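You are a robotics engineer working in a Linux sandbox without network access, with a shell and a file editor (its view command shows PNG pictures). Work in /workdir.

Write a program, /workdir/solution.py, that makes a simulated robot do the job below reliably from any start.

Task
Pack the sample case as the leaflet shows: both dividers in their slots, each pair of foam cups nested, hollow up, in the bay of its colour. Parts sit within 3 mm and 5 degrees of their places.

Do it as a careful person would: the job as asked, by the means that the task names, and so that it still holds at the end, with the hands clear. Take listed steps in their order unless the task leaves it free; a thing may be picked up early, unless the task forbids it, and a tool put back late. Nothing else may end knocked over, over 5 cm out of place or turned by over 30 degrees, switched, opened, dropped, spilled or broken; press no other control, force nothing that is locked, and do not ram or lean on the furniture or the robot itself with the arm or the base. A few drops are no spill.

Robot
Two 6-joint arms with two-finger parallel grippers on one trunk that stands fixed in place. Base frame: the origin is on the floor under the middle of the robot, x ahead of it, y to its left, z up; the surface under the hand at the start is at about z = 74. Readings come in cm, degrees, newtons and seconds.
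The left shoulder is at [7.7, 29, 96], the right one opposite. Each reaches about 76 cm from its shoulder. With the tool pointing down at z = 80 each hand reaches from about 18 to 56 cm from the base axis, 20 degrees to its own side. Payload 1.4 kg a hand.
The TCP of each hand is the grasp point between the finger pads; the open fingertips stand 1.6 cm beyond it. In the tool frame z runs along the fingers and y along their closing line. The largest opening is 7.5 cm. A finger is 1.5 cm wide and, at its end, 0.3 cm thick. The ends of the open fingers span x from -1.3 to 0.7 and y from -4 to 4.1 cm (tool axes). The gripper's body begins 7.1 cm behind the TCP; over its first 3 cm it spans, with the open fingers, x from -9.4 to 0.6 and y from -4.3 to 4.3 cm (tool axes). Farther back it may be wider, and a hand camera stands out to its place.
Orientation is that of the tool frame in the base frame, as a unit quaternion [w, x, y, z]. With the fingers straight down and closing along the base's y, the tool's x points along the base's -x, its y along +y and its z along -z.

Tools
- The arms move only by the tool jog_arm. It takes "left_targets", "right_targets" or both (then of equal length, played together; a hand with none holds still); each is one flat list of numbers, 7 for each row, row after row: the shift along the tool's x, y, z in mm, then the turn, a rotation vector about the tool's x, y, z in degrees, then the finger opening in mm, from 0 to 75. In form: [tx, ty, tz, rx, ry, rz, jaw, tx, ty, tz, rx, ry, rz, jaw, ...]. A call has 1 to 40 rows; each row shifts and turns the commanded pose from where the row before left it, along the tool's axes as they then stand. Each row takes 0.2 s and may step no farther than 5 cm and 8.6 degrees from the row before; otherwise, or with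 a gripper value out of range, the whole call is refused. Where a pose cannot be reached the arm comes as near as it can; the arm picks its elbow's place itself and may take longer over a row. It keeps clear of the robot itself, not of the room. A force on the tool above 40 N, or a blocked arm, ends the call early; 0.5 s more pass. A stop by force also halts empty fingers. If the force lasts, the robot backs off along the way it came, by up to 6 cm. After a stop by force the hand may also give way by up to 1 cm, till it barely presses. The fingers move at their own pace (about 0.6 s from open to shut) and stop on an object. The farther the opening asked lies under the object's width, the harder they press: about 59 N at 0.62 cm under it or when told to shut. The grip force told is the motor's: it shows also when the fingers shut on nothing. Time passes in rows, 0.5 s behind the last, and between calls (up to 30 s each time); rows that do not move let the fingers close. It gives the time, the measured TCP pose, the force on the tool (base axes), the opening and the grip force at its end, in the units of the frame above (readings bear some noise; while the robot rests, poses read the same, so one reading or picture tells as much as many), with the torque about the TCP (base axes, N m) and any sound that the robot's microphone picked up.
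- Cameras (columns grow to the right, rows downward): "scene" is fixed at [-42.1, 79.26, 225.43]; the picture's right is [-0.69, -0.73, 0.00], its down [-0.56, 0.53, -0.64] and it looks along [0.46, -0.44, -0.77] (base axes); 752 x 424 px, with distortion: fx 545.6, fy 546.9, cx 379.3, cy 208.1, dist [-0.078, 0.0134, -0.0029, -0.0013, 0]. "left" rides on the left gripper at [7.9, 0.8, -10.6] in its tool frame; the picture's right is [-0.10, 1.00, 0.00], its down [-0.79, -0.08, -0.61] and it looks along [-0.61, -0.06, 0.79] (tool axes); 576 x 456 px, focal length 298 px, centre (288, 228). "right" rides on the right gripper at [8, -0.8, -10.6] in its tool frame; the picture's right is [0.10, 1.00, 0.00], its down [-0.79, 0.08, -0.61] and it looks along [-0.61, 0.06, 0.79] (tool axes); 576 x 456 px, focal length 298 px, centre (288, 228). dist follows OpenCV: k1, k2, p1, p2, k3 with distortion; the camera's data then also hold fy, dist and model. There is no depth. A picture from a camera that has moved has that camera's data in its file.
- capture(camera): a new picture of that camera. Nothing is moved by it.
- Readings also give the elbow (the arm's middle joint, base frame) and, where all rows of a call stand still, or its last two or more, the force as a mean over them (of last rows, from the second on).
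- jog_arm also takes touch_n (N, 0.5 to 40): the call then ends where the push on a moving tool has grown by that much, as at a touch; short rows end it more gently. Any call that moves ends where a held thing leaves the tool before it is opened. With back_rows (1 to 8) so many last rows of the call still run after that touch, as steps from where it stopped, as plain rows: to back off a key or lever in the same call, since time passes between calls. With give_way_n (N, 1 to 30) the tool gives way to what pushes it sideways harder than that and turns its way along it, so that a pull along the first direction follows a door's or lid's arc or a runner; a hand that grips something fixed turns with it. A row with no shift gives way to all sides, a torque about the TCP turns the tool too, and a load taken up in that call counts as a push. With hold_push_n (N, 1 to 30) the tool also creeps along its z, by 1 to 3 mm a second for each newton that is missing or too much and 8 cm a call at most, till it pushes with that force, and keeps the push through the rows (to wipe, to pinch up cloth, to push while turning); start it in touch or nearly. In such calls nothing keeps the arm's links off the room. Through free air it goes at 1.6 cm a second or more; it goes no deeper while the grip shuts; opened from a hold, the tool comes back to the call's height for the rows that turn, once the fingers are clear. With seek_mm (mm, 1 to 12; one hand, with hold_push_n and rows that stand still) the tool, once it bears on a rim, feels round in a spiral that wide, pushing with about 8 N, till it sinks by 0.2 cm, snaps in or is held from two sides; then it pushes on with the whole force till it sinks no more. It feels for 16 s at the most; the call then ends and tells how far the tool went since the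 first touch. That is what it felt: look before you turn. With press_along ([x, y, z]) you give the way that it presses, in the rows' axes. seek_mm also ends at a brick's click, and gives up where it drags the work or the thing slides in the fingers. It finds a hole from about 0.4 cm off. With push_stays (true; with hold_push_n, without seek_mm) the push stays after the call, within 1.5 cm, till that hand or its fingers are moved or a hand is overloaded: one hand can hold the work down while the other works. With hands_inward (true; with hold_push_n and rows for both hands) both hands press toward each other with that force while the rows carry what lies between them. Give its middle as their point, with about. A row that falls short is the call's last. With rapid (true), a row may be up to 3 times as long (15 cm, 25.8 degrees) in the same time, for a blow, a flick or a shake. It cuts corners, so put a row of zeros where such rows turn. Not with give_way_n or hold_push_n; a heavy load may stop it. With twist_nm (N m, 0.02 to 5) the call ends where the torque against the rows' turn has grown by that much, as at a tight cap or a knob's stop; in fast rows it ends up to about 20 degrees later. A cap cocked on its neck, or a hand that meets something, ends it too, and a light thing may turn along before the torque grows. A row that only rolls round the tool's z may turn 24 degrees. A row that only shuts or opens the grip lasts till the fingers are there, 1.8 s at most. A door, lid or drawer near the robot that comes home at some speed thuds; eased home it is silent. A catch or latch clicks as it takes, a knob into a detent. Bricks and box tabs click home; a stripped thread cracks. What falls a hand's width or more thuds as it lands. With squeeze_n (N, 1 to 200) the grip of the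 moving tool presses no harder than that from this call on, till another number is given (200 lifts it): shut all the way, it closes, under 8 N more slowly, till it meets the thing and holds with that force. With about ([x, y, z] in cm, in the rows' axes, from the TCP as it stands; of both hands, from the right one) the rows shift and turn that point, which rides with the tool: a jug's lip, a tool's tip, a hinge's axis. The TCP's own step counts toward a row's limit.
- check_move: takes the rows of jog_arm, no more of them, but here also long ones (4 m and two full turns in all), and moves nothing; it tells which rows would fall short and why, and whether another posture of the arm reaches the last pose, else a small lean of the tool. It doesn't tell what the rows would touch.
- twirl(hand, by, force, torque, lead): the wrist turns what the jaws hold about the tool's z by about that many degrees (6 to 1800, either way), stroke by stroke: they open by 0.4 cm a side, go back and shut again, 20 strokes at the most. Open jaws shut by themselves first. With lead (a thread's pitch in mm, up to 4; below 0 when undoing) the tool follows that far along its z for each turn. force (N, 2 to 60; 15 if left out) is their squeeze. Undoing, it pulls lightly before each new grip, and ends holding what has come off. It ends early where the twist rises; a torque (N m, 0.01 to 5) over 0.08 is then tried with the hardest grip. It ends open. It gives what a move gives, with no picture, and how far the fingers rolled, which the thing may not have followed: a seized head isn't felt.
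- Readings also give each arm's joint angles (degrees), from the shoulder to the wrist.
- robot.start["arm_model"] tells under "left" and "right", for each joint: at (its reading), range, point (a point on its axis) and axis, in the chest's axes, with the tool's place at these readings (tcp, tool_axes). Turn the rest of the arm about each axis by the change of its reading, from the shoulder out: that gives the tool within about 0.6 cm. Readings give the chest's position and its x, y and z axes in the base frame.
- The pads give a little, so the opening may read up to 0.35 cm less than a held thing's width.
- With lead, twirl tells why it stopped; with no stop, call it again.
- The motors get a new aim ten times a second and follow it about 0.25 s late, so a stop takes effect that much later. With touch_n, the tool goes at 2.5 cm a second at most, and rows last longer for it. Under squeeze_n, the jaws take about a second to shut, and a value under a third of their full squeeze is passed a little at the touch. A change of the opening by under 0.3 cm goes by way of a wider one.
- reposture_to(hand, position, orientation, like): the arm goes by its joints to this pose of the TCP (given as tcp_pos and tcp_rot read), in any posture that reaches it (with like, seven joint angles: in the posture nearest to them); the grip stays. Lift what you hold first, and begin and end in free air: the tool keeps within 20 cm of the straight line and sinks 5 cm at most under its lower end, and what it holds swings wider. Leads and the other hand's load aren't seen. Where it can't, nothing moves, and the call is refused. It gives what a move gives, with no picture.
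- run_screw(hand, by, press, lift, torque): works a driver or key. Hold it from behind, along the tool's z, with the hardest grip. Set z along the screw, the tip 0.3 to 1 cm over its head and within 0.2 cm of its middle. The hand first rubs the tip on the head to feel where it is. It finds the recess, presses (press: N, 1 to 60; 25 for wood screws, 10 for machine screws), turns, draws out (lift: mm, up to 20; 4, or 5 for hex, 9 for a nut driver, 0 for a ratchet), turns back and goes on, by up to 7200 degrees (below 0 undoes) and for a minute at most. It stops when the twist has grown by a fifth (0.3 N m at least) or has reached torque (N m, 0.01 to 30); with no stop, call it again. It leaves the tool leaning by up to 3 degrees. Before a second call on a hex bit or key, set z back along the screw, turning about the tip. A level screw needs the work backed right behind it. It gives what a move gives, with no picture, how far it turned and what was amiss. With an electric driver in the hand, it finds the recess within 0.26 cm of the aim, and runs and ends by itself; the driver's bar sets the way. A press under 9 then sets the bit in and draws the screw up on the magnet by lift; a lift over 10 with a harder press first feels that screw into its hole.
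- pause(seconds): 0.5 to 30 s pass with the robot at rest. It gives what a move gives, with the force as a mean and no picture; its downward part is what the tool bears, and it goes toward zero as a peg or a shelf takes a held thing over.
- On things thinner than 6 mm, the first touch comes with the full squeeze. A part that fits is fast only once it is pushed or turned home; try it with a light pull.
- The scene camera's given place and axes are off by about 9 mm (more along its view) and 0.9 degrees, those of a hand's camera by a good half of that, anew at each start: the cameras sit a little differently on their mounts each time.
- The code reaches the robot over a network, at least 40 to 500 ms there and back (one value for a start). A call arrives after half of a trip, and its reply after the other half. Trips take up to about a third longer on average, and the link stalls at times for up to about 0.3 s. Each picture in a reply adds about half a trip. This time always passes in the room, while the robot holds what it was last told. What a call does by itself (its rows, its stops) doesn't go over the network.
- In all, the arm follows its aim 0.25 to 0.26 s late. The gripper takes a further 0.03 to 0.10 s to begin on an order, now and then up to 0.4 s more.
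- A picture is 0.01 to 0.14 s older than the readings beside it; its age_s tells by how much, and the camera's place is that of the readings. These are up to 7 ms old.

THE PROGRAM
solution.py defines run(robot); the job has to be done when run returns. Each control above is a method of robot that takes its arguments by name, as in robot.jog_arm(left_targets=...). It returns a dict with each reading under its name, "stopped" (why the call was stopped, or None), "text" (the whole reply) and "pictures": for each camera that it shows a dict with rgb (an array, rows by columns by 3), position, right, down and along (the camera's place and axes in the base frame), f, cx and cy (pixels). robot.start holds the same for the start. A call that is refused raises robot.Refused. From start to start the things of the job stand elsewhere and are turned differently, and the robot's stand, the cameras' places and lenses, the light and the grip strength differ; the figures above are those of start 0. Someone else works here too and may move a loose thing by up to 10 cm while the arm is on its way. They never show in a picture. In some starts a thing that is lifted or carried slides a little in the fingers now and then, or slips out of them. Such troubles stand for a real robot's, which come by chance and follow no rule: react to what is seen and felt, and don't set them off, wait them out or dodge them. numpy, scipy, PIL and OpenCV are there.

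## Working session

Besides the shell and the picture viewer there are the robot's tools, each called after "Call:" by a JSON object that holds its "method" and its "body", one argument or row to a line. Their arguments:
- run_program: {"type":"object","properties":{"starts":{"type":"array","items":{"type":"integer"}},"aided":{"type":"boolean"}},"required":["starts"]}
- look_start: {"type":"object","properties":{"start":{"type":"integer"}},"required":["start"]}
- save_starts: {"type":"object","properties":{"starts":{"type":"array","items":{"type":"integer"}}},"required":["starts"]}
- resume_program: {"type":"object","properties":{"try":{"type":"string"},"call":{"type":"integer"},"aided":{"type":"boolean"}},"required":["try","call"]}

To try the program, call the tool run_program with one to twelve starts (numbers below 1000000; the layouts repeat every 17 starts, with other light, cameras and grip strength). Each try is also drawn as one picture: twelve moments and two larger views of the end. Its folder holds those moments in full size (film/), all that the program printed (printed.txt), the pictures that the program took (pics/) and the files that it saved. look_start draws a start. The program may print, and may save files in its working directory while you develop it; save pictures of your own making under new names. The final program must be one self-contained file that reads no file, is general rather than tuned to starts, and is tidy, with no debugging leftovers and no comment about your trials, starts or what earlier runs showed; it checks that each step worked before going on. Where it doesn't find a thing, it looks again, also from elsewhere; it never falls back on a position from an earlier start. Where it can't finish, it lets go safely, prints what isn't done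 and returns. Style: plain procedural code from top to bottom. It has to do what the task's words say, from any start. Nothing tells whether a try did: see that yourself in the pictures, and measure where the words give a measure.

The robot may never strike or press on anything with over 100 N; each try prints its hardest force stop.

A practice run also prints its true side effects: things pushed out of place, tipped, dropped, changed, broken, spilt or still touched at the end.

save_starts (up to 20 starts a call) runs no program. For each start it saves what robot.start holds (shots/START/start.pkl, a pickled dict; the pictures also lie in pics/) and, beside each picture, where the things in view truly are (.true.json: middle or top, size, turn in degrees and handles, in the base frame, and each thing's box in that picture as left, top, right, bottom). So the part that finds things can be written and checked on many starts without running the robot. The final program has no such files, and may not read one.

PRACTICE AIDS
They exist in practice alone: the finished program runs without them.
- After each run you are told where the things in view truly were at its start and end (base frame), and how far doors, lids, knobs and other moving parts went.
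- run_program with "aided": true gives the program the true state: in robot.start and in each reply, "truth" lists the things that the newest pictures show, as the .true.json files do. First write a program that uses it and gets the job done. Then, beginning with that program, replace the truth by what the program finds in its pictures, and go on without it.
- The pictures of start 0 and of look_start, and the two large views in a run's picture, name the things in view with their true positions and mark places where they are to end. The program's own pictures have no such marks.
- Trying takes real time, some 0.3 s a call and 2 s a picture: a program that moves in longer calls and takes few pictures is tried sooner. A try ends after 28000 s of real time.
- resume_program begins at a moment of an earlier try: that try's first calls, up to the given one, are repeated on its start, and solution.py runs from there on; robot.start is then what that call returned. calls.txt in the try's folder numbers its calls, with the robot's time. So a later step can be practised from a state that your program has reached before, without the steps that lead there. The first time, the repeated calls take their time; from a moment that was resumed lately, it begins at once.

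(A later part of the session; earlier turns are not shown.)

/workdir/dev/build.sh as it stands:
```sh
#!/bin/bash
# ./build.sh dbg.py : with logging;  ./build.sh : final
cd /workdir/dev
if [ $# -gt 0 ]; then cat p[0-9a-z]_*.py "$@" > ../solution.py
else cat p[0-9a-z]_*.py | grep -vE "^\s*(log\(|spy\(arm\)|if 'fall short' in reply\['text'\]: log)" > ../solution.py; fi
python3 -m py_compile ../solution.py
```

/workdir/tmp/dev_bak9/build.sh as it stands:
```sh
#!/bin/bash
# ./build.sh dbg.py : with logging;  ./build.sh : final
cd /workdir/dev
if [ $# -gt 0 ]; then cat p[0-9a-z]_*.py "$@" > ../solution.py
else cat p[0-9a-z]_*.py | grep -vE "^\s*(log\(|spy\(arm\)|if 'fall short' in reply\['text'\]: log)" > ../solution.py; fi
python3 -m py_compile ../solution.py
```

Call:
{"method": "run_program", "body": {
  "starts": [200,201,202,203,204,205,206,207,208,209,210,211],
  "aided": false
}}

```text
start 200: the program ran to its end; ended at 798 s after 598 calls; force stops 0; side effects: none; picture: runs/024_start200/film.png
truly, at the start (base frame, cm): slotted divider middle [31.2, 5.5, 77.0], turned -90.0 degrees; slotted divider middle [27.7, 5.5, 77.0], turned -90.0 degrees; foam cup middle [49.0, 25.5, 76.6], turned -90.0 degrees; foam cup middle [35.0, -14.5, 76.6], turned -10.0 degrees; foam cup middle [54.8, -35.6, 76.6], turned 102.0 degrees; foam cup middle [29.4, 38.4, 76.6], turned 85.0 degrees; foam cup middle [49.0, -14.5, 76.6], turned 4.0 degrees; foam cup middle [35.0, 25.5, 76.6], turned 84.0 degrees; foam cup middle [54.1, 44.7, 76.6], turned -24.0 degrees; foam cup middle [39.8, -29.1, 76.6], turned -102.0 degrees; sample case middle [46.0, 5.5, 77.3], turned -90.0 degrees; sample case board middle [42.0, 5.5, 75.1], turned -90.0 degrees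; sample case leaflet middle [75.9, 6.9, 87.3], turned -101.0 degrees
truly, at the end (base frame, cm): slotted divider middle [46.0, 5.5, 77.4], turned -90.0 degrees; slotted divider middle [45.9, 5.5, 77.4], turned 0.0 degrees; foam cup middle [51.7, 11.2, 77.6], turned -90.0 degrees; foam cup middle [51.7, 11.2, 77.0], turned 90.0 degrees; foam cup middle [51.8, -0.3, 77.0], turned 90.0 degrees; foam cup middle [51.8, -0.3, 77.6], turned -90.0 degrees; foam cup middle [40.3, 11.3, 77.6], turned 90.0 degrees; foam cup middle [40.3, 11.3, 77.0], turned 90.0 degrees; foam cup middle [40.2, -0.2, 77.0], turned -90.0 degrees; foam cup middle [40.2, -0.3, 77.6], turned -90.0 degrees; sample case middle [46.0, 5.5, 77.3], turned -90.0 degrees; sample case board middle [42.0, 5.5, 75.1], turned -90.0 degrees; sample case leaflet middle [75.9, 6.9, 87.3], turned -101.0 degrees
The case is packed.

start 201: the program ran to its end; ended at 864 s after 515 calls; force stops 0; side effects: none; picture: runs/024_start201/film.png
truly, at the start (base frame, cm): slotted divider middle [21.2, 5.5, 77.0], turned -90.0 degrees; slotted divider middle [17.7, 5.5, 77.0], turned -90.0 degrees; foam cup middle [41.0, 25.5, 76.6], turned 150.0 degrees; foam cup middle [25.0, -14.5, 76.6], turned -10.0 degrees; foam cup middle [47.4, -33.4, 76.6], turned -78.0 degrees; foam cup middle [21.1, 48.2, 76.6], turned 12.0 degrees; foam cup middle [41.1, -17.1, 76.6], turned 96.0 degrees; foam cup middle [25.0, 25.5, 76.6], turned 84.0 degrees; foam cup middle [42.2, 41.6, 76.6], turned -37.0 degrees; foam cup middle [21.5, -32.5, 76.6], turned 135.0 degrees; sample case middle [36.0, 5.5, 77.3], turned -90.0 degrees; sample case board middle [32.0, 5.5, 75.1], turned -90.0 degrees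; sample case leaflet middle [64.0, -3.2, 87.3], turned -80.0 degrees
truly, at the end (base frame, cm): slotted divider middle [35.9, 5.6, 77.4], turned -90.0 degrees; slotted divider middle [35.9, 5.5, 77.4], turned -180.0 degrees; foam cup middle [41.8, 11.5, 77.6], turned 90.0 degrees; foam cup middle [41.9, 11.4, 77.0], turned -90.0 degrees; foam cup middle [41.8, -0.3, 77.0], turned -89.0 degrees; foam cup middle [41.7, -0.4, 77.6], turned -90.0 degrees; foam cup middle [30.2, 11.3, 77.6], turned 90.0 degrees; foam cup middle [30.2, 11.4, 77.0], turned 90.0 degrees; foam cup middle [30.2, -0.2, 77.0], turned -89.0 degrees; foam cup middle [30.2, -0.2, 77.6], turned 91.0 degrees; sample case middle [36.0, 5.5, 77.3], turned -90.0 degrees; sample case board middle [32.0, 5.5, 75.1], turned -90.0 degrees; sample case leaflet middle [64.0, -3.2, 87.3], turned -80.0 degrees
Trouble: the beige cup has shifted
The case is packed.

start 202: the program ran to its end; ended at 659 s after 516 calls; force stops 0; side effects: none; picture: runs/024_start202/film.png
truly, at the start (base frame, cm): slotted divider middle [26.2, 5.5, 77.0], turned -90.0 degrees; slotted divider middle [22.7, 5.5, 77.0], turned -90.0 degrees; foam cup middle [49.9, 30.9, 76.6], turned 81.0 degrees; foam cup middle [30.0, -14.5, 76.6], turned -10.0 degrees; foam cup middle [46.0, -34.0, 76.6], turned -57.0 degrees; foam cup middle [22.6, 40.0, 76.6], turned 163.0 degrees; foam cup middle [44.0, -14.5, 76.6], turned 4.0 degrees; foam cup middle [32.7, 24.5, 76.6], turned -86.0 degrees; foam cup middle [48.0, 47.5, 76.6], turned 138.0 degrees; foam cup middle [26.6, -31.8, 76.6], turned -120.0 degrees; sample case middle [41.0, 5.5, 77.3], turned -90.0 degrees; sample case board middle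 [37.0, 5.5, 75.1], turned -90.0 degrees
truly, at the end (base frame, cm): slotted divider middle [41.0, 5.6, 77.4], turned -90.0 degrees; slotted divider middle [40.9, 5.5, 77.4], turned 0.0 degrees; foam cup middle [46.7, 11.3, 77.6], turned 90.0 degrees; foam cup middle [46.7, 11.3, 77.0], turned -90.0 degrees; foam cup middle [46.8, -0.3, 77.0], turned -89.0 degrees; foam cup middle [46.9, -0.3, 77.6], turned -91.0 degrees; foam cup middle [35.1, 11.2, 77.0], turned 89.0 degrees; foam cup middle [35.2, 11.2, 77.6], turned -90.0 degrees; foam cup middle [35.2, -0.3, 77.0], turned 90.0 degrees; foam cup middle [35.2, -0.3, 77.6], turned -90.0 degrees; sample case middle [41.0, 5.5, 77.3], turned -90.0 degrees; sample case board middle [37.0, 5.5, 75.1], turned -90.0 degrees; sample case leaflet middle [70.1, -4.9, 87.3], turned -97.0 degrees
The case is packed.

start 203: the program ran to its end; ended at 821 s after 679 calls; force stops 0; side effects: none; picture: runs/024_start203/film.png
truly, at the start (base frame, cm): slotted divider middle [31.2, 0.5, 77.0], turned -90.0 degrees; slotted divider middle [27.7, 0.5, 77.0], turned -90.0 degrees; foam cup middle [47.7, 19.8, 76.6], turned -169.0 degrees; foam cup middle [35.0, -19.5, 76.6], turned -10.0 degrees; foam cup middle [57.5, -35.5, 76.6], turned 36.0 degrees; foam cup middle [35.2, 36.6, 76.6], turned 34.0 degrees; foam cup middle [54.1, -18.5, 76.6], turned -81.0 degrees; foam cup middle [35.0, 20.5, 76.6], turned 84.0 degrees; foam cup middle [54.9, 37.6, 76.6], turned 16.0 degrees; foam cup middle [33.4, -42.3, 76.6], turned -33.0 degrees; sample case board middle [42.0, 0.5, 75.1], turned -90.0 degrees; sample case middle [46.0, 0.5, 77.3], turned -90.0 degrees
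truly, at the end (base frame, cm): slotted divider middle [46.1, 0.5, 77.4], turned -90.0 degrees; slotted divider middle [46.1, 0.6, 77.4], turned 0.0 degrees; foam cup middle [51.9, 6.3, 77.6], turned -90.0 degrees; foam cup middle [51.9, 6.3, 77.0], turned -90.0 degrees; foam cup middle [51.8, -5.2, 77.6], turned 90.0 degrees; foam cup middle [51.8, -5.2, 77.0], turned 90.0 degrees; foam cup middle [40.3, 6.4, 77.6], turned -90.0 degrees; foam cup middle [40.3, 6.4, 77.0], turned 90.0 degrees; foam cup middle [40.2, -5.2, 77.0], turned -90.0 degrees; foam cup middle [40.2, -5.2, 77.6], turned 89.0 degrees; sample case middle [46.0, 0.5, 77.3], turned -90.0 degrees; sample case board middle [42.0, 0.5, 75.1], turned -90.0 degrees; sample case leaflet middle [75.7, 1.4, 87.3], turned -93.0 degrees
Trouble: the blue divider does not go into its slots
Trouble: the yellow divider does not go into its slots
The case is packed.

start 204: the program ran to its end; ended at 701 s after 507 calls; force stops 0; side effects: none; picture: runs/024_start204/film.png
truly, at the start (base frame, cm): slotted divider middle [31.2, -4.5, 77.0], turned -90.0 degrees; slotted divider middle [27.7, -4.5, 77.0], turned -90.0 degrees; foam cup middle [49.1, 20.0, 76.6], turned 113.0 degrees; foam cup middle [33.1, -23.6, 76.6], turned 96.0 degrees; foam cup middle [52.4, -46.6, 76.6], turned -177.0 degrees; foam cup middle [34.4, 39.7, 76.3], turned 89.0 degrees; foam cup middle [49.0, -24.5, 76.6], turned 4.0 degrees; foam cup middle [28.3, 22.9, 76.6], turned -103.0 degrees; foam cup middle [52.3, 36.9, 76.6], turned -85.0 degrees; foam cup middle [32.1, -38.7, 76.6], turned -110.0 degrees; sample case board middle [42.0, -4.5, 75.1], turned -90.0 degrees; sample case middle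 [46.0, -4.5, 77.3], turned -90.0 degrees
truly, at the end (base frame, cm): slotted divider middle [46.0, -4.4, 77.4], turned -90.0 degrees; slotted divider middle [46.0, -4.5, 77.4], turned -180.0 degrees; foam cup middle [51.8, 1.3, 77.0], turned 90.0 degrees; foam cup middle [51.8, 1.3, 77.6], turned 90.0 degrees; foam cup middle [51.9, -10.3, 77.6], turned -90.0 degrees; foam cup middle [51.8, -10.2, 77.0], turned -90.0 degrees; foam cup middle [40.1, 1.2, 77.6], turned 90.0 degrees; foam cup middle [40.2, 1.2, 77.0], turned -90.0 degrees; foam cup middle [40.3, -10.2, 77.0], turned -90.0 degrees; foam cup middle [40.3, -10.3, 77.6], turned -90.0 degrees; sample case middle [46.0, -4.5, 77.3], turned -90.0 degrees; sample case board middle [42.0, -4.5, 75.1], turned -90.0 degrees; sample case leaflet middle [75.1, -13.5, 87.3], turned -87.0 degrees
The case is packed.

start 205: the program ran to its end; ended at 924 s after 711 calls; force stops 0; side effects: none; picture: runs/024_start205/film.png
truly, at the start (base frame, cm): slotted divider middle [26.2, -9.5, 77.0], turned -90.0 degrees; slotted divider middle [22.7, -9.5, 77.0], turned -90.0 degrees; foam cup middle [44.0, 10.5, 76.6], turned -90.0 degrees; foam cup middle [28.8, -36.2, 76.6], turned -57.0 degrees; foam cup middle [47.6, -47.2, 76.6], turned -154.0 degrees; foam cup middle [28.2, 25.6, 76.6], turned -144.0 degrees; foam cup middle [44.0, -29.5, 76.6], turned 4.0 degrees; foam cup middle [30.0, 10.5, 76.6], turned 84.0 degrees; foam cup middle [47.2, 29.9, 76.6], turned -157.0 degrees; foam cup middle [28.6, -53.6, 76.3], turned 158.0 degrees; sample case middle [41.0, -9.5, 77.3], turned -90.0 degrees; sample case board middle [37.0, -9.5, 75.1], turned -90.0 degrees; sample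 case leaflet middle [70.0, -16.1, 87.3], turned -86.0 degrees
truly, at the end (base frame, cm): slotted divider middle [41.0, -9.5, 77.4], turned -90.0 degrees; slotted divider middle [41.0, -9.6, 77.4], turned -180.0 degrees; foam cup middle [46.7, -3.6, 77.0], turned -91.0 degrees; foam cup middle [46.7, -3.8, 77.7], turned 90.0 degrees; foam cup middle [46.8, -15.4, 77.6], turned -90.0 degrees; foam cup middle [46.8, -15.3, 77.0], turned -90.0 degrees; foam cup middle [35.1, -3.8, 77.0], turned 90.0 degrees; foam cup middle [35.2, -3.8, 77.6], turned 90.0 degrees; foam cup middle [35.1, -15.4, 77.0], turned 91.0 degrees; foam cup middle [35.2, -15.3, 77.6], turned -90.0 degrees; sample case middle [41.0, -9.5, 77.3], turned -90.0 degrees; sample case board middle [37.0, -9.5, 75.1], turned -90.0 degrees; sample case leaflet middle [70.0, -16.1, 87.3], turned -86.0 degrees
Trouble: the black cup does not get down to its place
Trouble: the fingers did not shut on the white cup as they should
The case is packed.

start 206: the program ran to its end; ended at 803 s after 578 calls; force stops 0; side effects: none; picture: runs/024_start206/film.png
truly, at the start (base frame, cm): slotted divider middle [26.2, 10.5, 77.0], turned -90.0 degrees; slotted divider middle [22.7, 10.5, 77.0], turned -90.0 degrees; foam cup middle [44.0, 30.5, 76.6], turned -90.0 degrees; foam cup middle [30.0, -9.5, 76.6], turned -10.0 degrees; foam cup middle [48.8, -28.0, 76.6], turned 171.0 degrees; foam cup middle [26.3, 47.9, 76.6], turned 20.0 degrees; foam cup middle [50.1, -14.9, 76.6], turned -172.0 degrees; foam cup middle [28.3, 32.9, 76.6], turned 156.0 degrees; foam cup middle [47.4, 46.6, 76.6], turned -155.0 degrees; foam cup middle [28.7, -31.9, 76.6], turned -169.0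 degrees; sample case middle [41.0, 10.5, 77.3], turned -90.0 degrees; sample case board middle [37.0, 10.5, 75.1], turned -90.0 degrees
truly, at the end (base frame, cm): slotted divider middle [41.1, 10.6, 77.4], turned -90.0 degrees; slotted divider middle [41.0, 10.5, 77.4], turned 0.0 degrees; foam cup middle [46.7, 16.3, 77.6], turned -90.0 degrees; foam cup middle [46.8, 16.3, 77.0], turned -90.0 degrees; foam cup middle [47.0, 4.7, 77.0], turned -90.0 degrees; foam cup middle [47.0, 4.7, 77.6], turned -90.0 degrees; foam cup middle [35.3, 16.2, 77.0], turned -91.0 degrees; foam cup middle [35.2, 16.2, 77.6], turned 90.0 degrees; foam cup middle [35.2, 4.8, 77.0], turned 90.0 degrees; foam cup middle [35.2, 4.8, 77.6], turned 90.0 degrees; sample case middle [41.0, 10.5, 77.3], turned -90.0 degrees; sample case board middle [37.0, 10.5, 75.1], turned -90.0 degrees; sample case leaflet middle [70.1, 3.4, 87.3], turned -83.0 degrees
Trouble: the black cup does not get down to its place
The case is packed.

start 207: the program ran to its end; ended at 710 s after 536 calls; force stops 0; side effects: none; picture: runs/024_start207/film.png
truly, at the start (base frame, cm): slotted divider middle [36.2, 10.5, 77.0], turned -90.0 degrees; slotted divider middle [32.7, 10.5, 77.0], turned -90.0 degrees; foam cup middle [54.0, 30.5, 76.6], turned -90.0 degrees; foam cup middle [40.0, -9.5, 76.6], turned -10.0 degrees; foam cup middle [56.7, -31.5, 76.6], turned 46.0 degrees; foam cup middle [35.0, 50.1, 76.6], turned -153.0 degrees; foam cup middle [54.0, -9.5, 76.6], turned 4.0 degrees; foam cup middle [40.0, 30.5, 76.6], turned 84.0 degrees; foam cup middle [50.8, 52.6, 76.6], turned -84.0 degrees; foam cup middle [40.4, -27.6, 76.6], turned 89.0 degrees; sample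 case board middle [47.0, 10.5, 75.1], turned -90.0 degrees; sample case middle [51.0, 10.5, 77.3], turned -90.0 degrees
truly, at the end (base frame, cm): slotted divider middle [51.0, 10.6, 77.4], turned -90.0 degrees; slotted divider middle [51.0, 10.5, 77.4], turned 0.0 degrees; foam cup middle [56.8, 16.3, 77.6], turned -90.0 degrees; foam cup middle [56.8, 16.4, 77.0], turned 90.0 degrees; foam cup middle [56.7, 4.7, 77.0], turned 90.0 degrees; foam cup middle [56.7, 4.7, 77.6], turned 90.0 degrees; foam cup middle [45.1, 16.3, 77.6], turned 89.0 degrees; foam cup middle [45.1, 16.3, 77.0], turned 89.0 degrees; foam cup middle [45.1, 4.8, 77.0], turned -90.0 degrees; foam cup middle [45.1, 4.8, 77.6], turned 90.0 degrees; sample case middle [51.0, 10.5, 77.3], turned -90.0 degrees; sample case board middle [47.0, 10.5, 75.1], turned -90.0 degrees; sample case leaflet middle [75.7, 21.1, 87.3], turned -89.0 degrees
Trouble: the beige cup is not where it was
The case is packed.

start 208: the program ran to its end; ended at 791 s after 541 calls; force stops 0; side effects: none; picture: runs/024_start208/film.png
truly, at the start (base frame, cm): slotted divider middle [31.2, 5.5, 77.0], turned -90.0 degrees; slotted divider middle [27.7, 5.5, 77.0], turned -90.0 degrees; foam cup middle [49.0, 25.5, 76.6], turned -90.0 degrees; foam cup middle [35.0, -14.5, 76.6], turned -10.0 degrees; foam cup middle [52.7, -29.7, 76.6], turned -120.0 degrees; foam cup middle [28.1, 41.4, 76.6], turned -78.0 degrees; foam cup middle [49.0, -14.5, 76.6], turned 4.0 degrees; foam cup middle [31.8, 28.8, 76.6], turned -2.0 degrees; foam cup middle [51.6, 38.3, 76.6], turned -160.0 degrees; foam cup middle [35.0, -28.0, 76.6], turned 131.0 degrees; sample case board middle [42.0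, 5.5, 75.1], turned -90.0 degrees; sample case middle [46.0, 5.5, 77.3], turned -90.0 degrees; sample case leaflet middle [70.4, 11.5, 87.3], turned -88.0 degrees
truly, at the end (base frame, cm): slotted divider middle [46.0, 5.5, 77.4], turned -90.0 degrees; slotted divider middle [46.0, 5.5, 77.4], turned 0.0 degrees; foam cup middle [51.8, 11.3, 77.6], turned -90.0 degrees; foam cup middle [51.8, 11.3, 77.0], turned 90.0 degrees; foam cup middle [51.8, -0.3, 77.0], turned -90.0 degrees; foam cup middle [51.8, -0.3, 77.6], turned 90.0 degrees; foam cup middle [40.3, 11.2, 77.0], turned 89.0 degrees; foam cup middle [40.3, 11.2, 77.6], turned -90.0 degrees; foam cup middle [40.2, -0.4, 77.0], turned 90.0 degrees; foam cup middle [40.2, -0.3, 77.6], turned 90.0 degrees; sample case middle [46.0, 5.5, 77.3], turned -90.0 degrees; sample case board middle [42.0, 5.5, 75.1], turned -90.0 degrees; sample case leaflet middle [70.4, 11.5, 87.3], turned -88.0 degrees
The case is packed.

start 209: the program ran to its end; ended at 693 s after 546 calls; force stops 0; side effects: none; picture: runs/024_start209/film.png
truly, at the start (base frame, cm): slotted divider middle [21.2, 5.5, 77.0], turned -90.0 degrees; slotted divider middle [17.7, 5.5, 77.0], turned -90.0 degrees; foam cup middle [39.0, 25.5, 76.6], turned -90.0 degrees; foam cup middle [25.0, -14.5, 76.6], turned -10.0 degrees; foam cup middle [42.1, -30.1, 76.6], turned 178.0 degrees; foam cup middle [22.8, 41.8, 76.6], turned -14.0 degrees; foam cup middle [39.7, -17.6, 76.6], turned 103.0 degrees; foam cup middle [25.0, 25.5, 76.6], turned 84.0 degrees; foam cup middle [46.4, 38.9, 76.6], turned 113.0 degrees; foam cup middle [20.3, -34.2, 76.6], turned -37.0 degrees; sample case middle [36.0,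 5.5, 77.3], turned -90.0 degrees; sample case board middle [32.0, 5.5, 75.1], turned -90.0 degrees; sample case leaflet middle [61.7, -4.0, 87.3], turned -95.0 degrees
truly, at the end (base frame, cm): slotted divider middle [36.0, 5.5, 77.4], turned -90.0 degrees; slotted divider middle [35.9, 5.5, 77.4], turned 0.0 degrees; foam cup middle [41.7, 11.3, 77.6], turned -90.0 degrees; foam cup middle [41.8, 11.3, 77.0], turned -90.0 degrees; foam cup middle [41.8, -0.3, 77.0], turned -90.0 degrees; foam cup middle [41.7, -0.3, 77.6], turned -90.0 degrees; foam cup middle [30.3, 11.3, 77.6], turned 90.0 degrees; foam cup middle [30.2, 11.3, 77.0], turned 90.0 degrees; foam cup middle [30.1, -0.3, 77.0], turned 90.0 degrees; foam cup middle [30.2, -0.4, 77.6], turned -90.0 degrees; sample case middle [36.0, 5.5, 77.3], turned -90.0 degrees; sample case board middle [32.0, 5.5, 75.1], turned -90.0 degrees; sample case leaflet middle [61.7, -4.0, 87.3], turned -95.0 degrees
Trouble: the white cup is not in the fingers
The case is packed.

start 210: the program ran to its end; ended at 768 s after 587 calls; force stops 0; side effects: none; picture: runs/024_start210/film.png
truly, at the start (base frame, cm): slotted divider middle [26.2, 0.5, 77.0], turned -90.0 degrees; slotted divider middle [22.7, 0.5, 77.0], turned -90.0 degrees; foam cup middle [44.8, 26.7, 76.6], turned -59.0 degrees; foam cup middle [30.0, -19.5, 76.6], turned -10.0 degrees; foam cup middle [48.9, -33.3, 76.6], turned 117.0 degrees; foam cup middle [24.0, 35.0, 76.6], turned 127.0 degrees; foam cup middle [44.0, -19.5, 76.6], turned 4.0 degrees; foam cup middle [30.0, 20.5, 76.6], turned 84.0 degrees; foam cup middle [41.0, 44.4, 76.4], turned 88.0 degrees; foam cup middle [30.2, -37.5, 76.6],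 turned 73.0 degrees; sample case middle [41.0, 0.5, 77.3], turned -90.0 degrees; sample case board middle [37.0, 0.5, 75.1], turned -90.0 degrees; sample case leaflet middle [69.6, -7.6, 87.3], turned -94.0 degrees
truly, at the end (base frame, cm): slotted divider middle [41.0, 0.5, 77.4], turned -90.0 degrees; slotted divider middle [41.1, 0.6, 77.4], turned 180.0 degrees; foam cup middle [46.8, 6.3, 77.6], turned -90.0 degrees; foam cup middle [46.8, 6.4, 77.0], turned -90.0 degrees; foam cup middle [46.8, -5.2, 77.6], turned 90.0 degrees; foam cup middle [46.8, -5.2, 77.0], turned -90.0 degrees; foam cup middle [35.2, 6.4, 77.0], turned 90.0 degrees; foam cup middle [35.2, 6.4, 77.6], turned 90.0 degrees; foam cup middle [35.2, -5.2, 77.0], turned -90.0 degrees; foam cup middle [35.2, -5.2, 77.6], turned -90.0 degrees; sample case middle [41.0, 0.5, 77.3], turned -90.0 degrees; sample case board middle [37.0, 0.5, 75.1], turned -90.0 degrees; sample case leaflet middle [69.6, -7.6, 87.3], turned -94.0 degrees
Trouble: the yellow divider does not go into its slots
The case is packed.

start 211: the program ran to its end; ended at 805 s after 526 calls; force stops 0; side effects: none; picture: runs/024_start211/film.png
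truly, at the start (base frame, cm): slotted divider middle [26.2, 5.5, 77.0], turned -90.0 degrees; slotted divider middle [22.7, 5.5, 77.0], turned -90.0 degrees; foam cup middle [45.2, 29.0, 76.6], turned -37.0 degrees; foam cup middle [30.0, -14.5, 76.6], turned -10.0 degrees; foam cup middle [48.4, -34.8, 76.6], turned 95.0 degrees; foam cup middle [28.7, 40.7, 76.6], turned 141.0 degrees; foam cup middle [47.2, -15.4, 76.6], turned -1.0 degrees; foam cup middle [30.0, 25.5, 76.6], turned 84.0 degrees; foam cup middle [48.7, 43.2, 76.6], turned 9.0 degrees; foam cup middle [22.4, -27.5, 76.6], turned -173.0 degrees; sample case board middle [37.0, 5.5, 75.1], turned -90.0 degrees; sample case middle [41.0, 5.5, 77.3], turned -90.0 degrees; sample case leaflet middle [70.0, 3.7, 87.3], turned -79.0 degrees
truly, at the end (base frame, cm): slotted divider middle [41.0, 5.5, 77.4], turned -90.0 degrees; slotted divider middle [41.0, 5.5, 77.4], turned 0.0 degrees; foam cup middle [46.7, 11.3, 77.6], turned -90.0 degrees; foam cup middle [46.7, 11.4, 77.0], turned -90.0 degrees; foam cup middle [46.9, -0.3, 77.0], turned 90.0 degrees; foam cup middle [46.9, -0.3, 77.6], turned -90.0 degrees; foam cup middle [35.3, 11.2, 77.0], turned 89.0 degrees; foam cup middle [35.3, 11.3, 77.6], turned 89.0 degrees; foam cup middle [35.2, -0.3, 77.0], turned -89.0 degrees; foam cup middle [35.2, -0.3, 77.6], turned 90.0 degrees; sample case middle [41.0, 5.5, 77.3], turned -90.0 degrees; sample case board middle [37.0, 5.5, 75.1], turned -90.0 degrees; sample case leaflet middle [70.0, 3.7, 87.3], turned -79.0 degrees
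The case is packed.
```

```bash
cd /workdir; ls runs/024_start203 runs/024_start203/film; cat runs/024_start203/printed.txt; ls runs/024_start203/pics | wc -l; cp solution.py tmp/solution_024.py
```

```text
runs/024_start203:
calls.txt
film
film.png
pics
printed.txt
solution.py

runs/024_start203/film:
00_0s.png
01_33s.png
02_74s.png
03_97s.png
04_151s.png
05_190s.png
06_263s.png
07_327s.png
08_461s.png
09_568s.png
10_745s.png
11_821s.png
Trouble: the blue divider does not go into its slots
Trouble: the yellow divider does not go into its slots
The case is packed.
342
```

View /workdir/runs/024_start203/film.png

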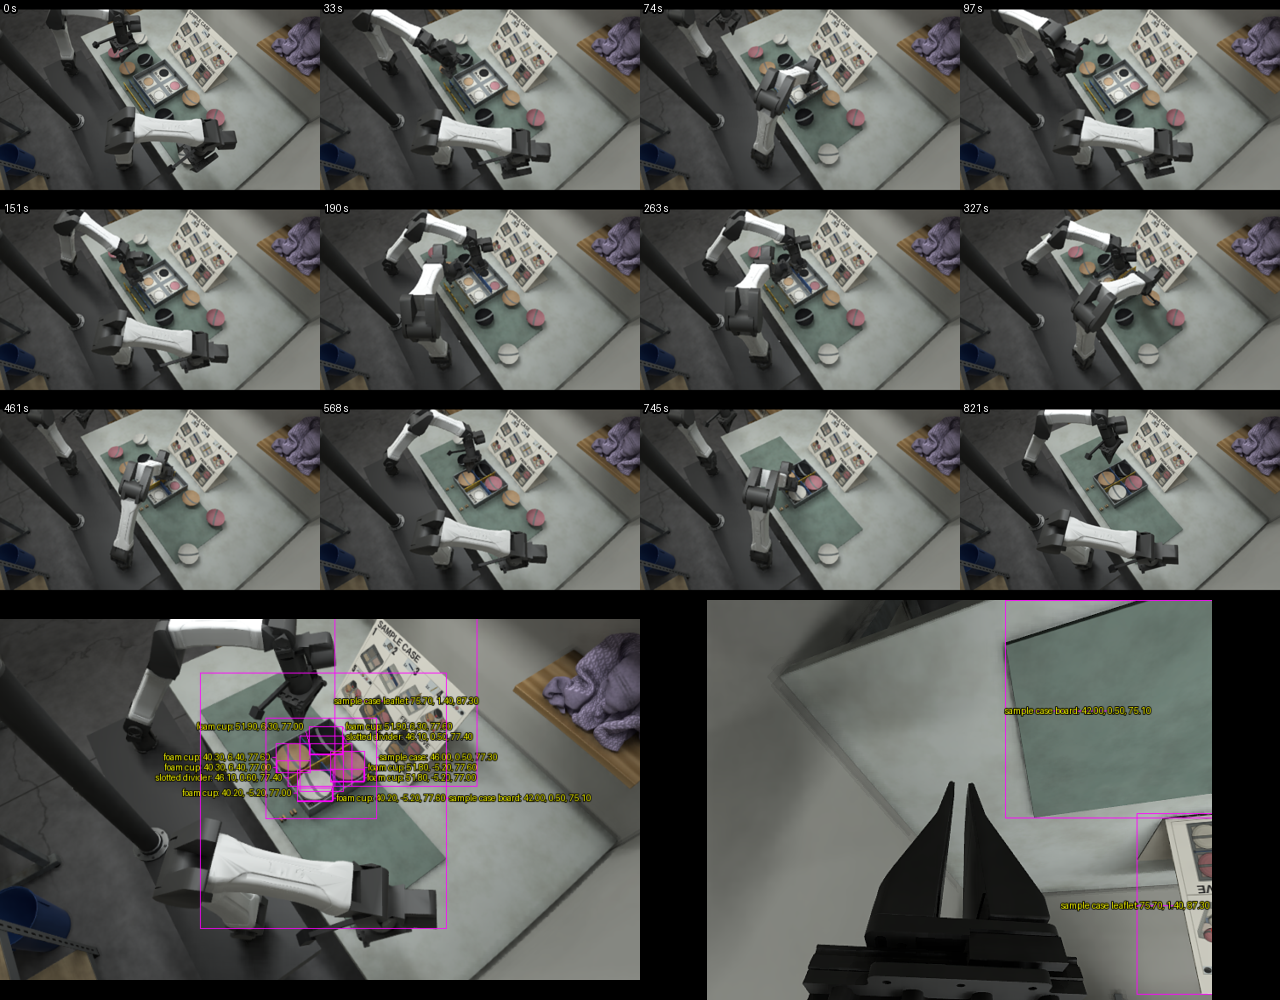

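```bash
cd /workdir/dev; ./build.sh dbg.py
```

```text
(no output)
```

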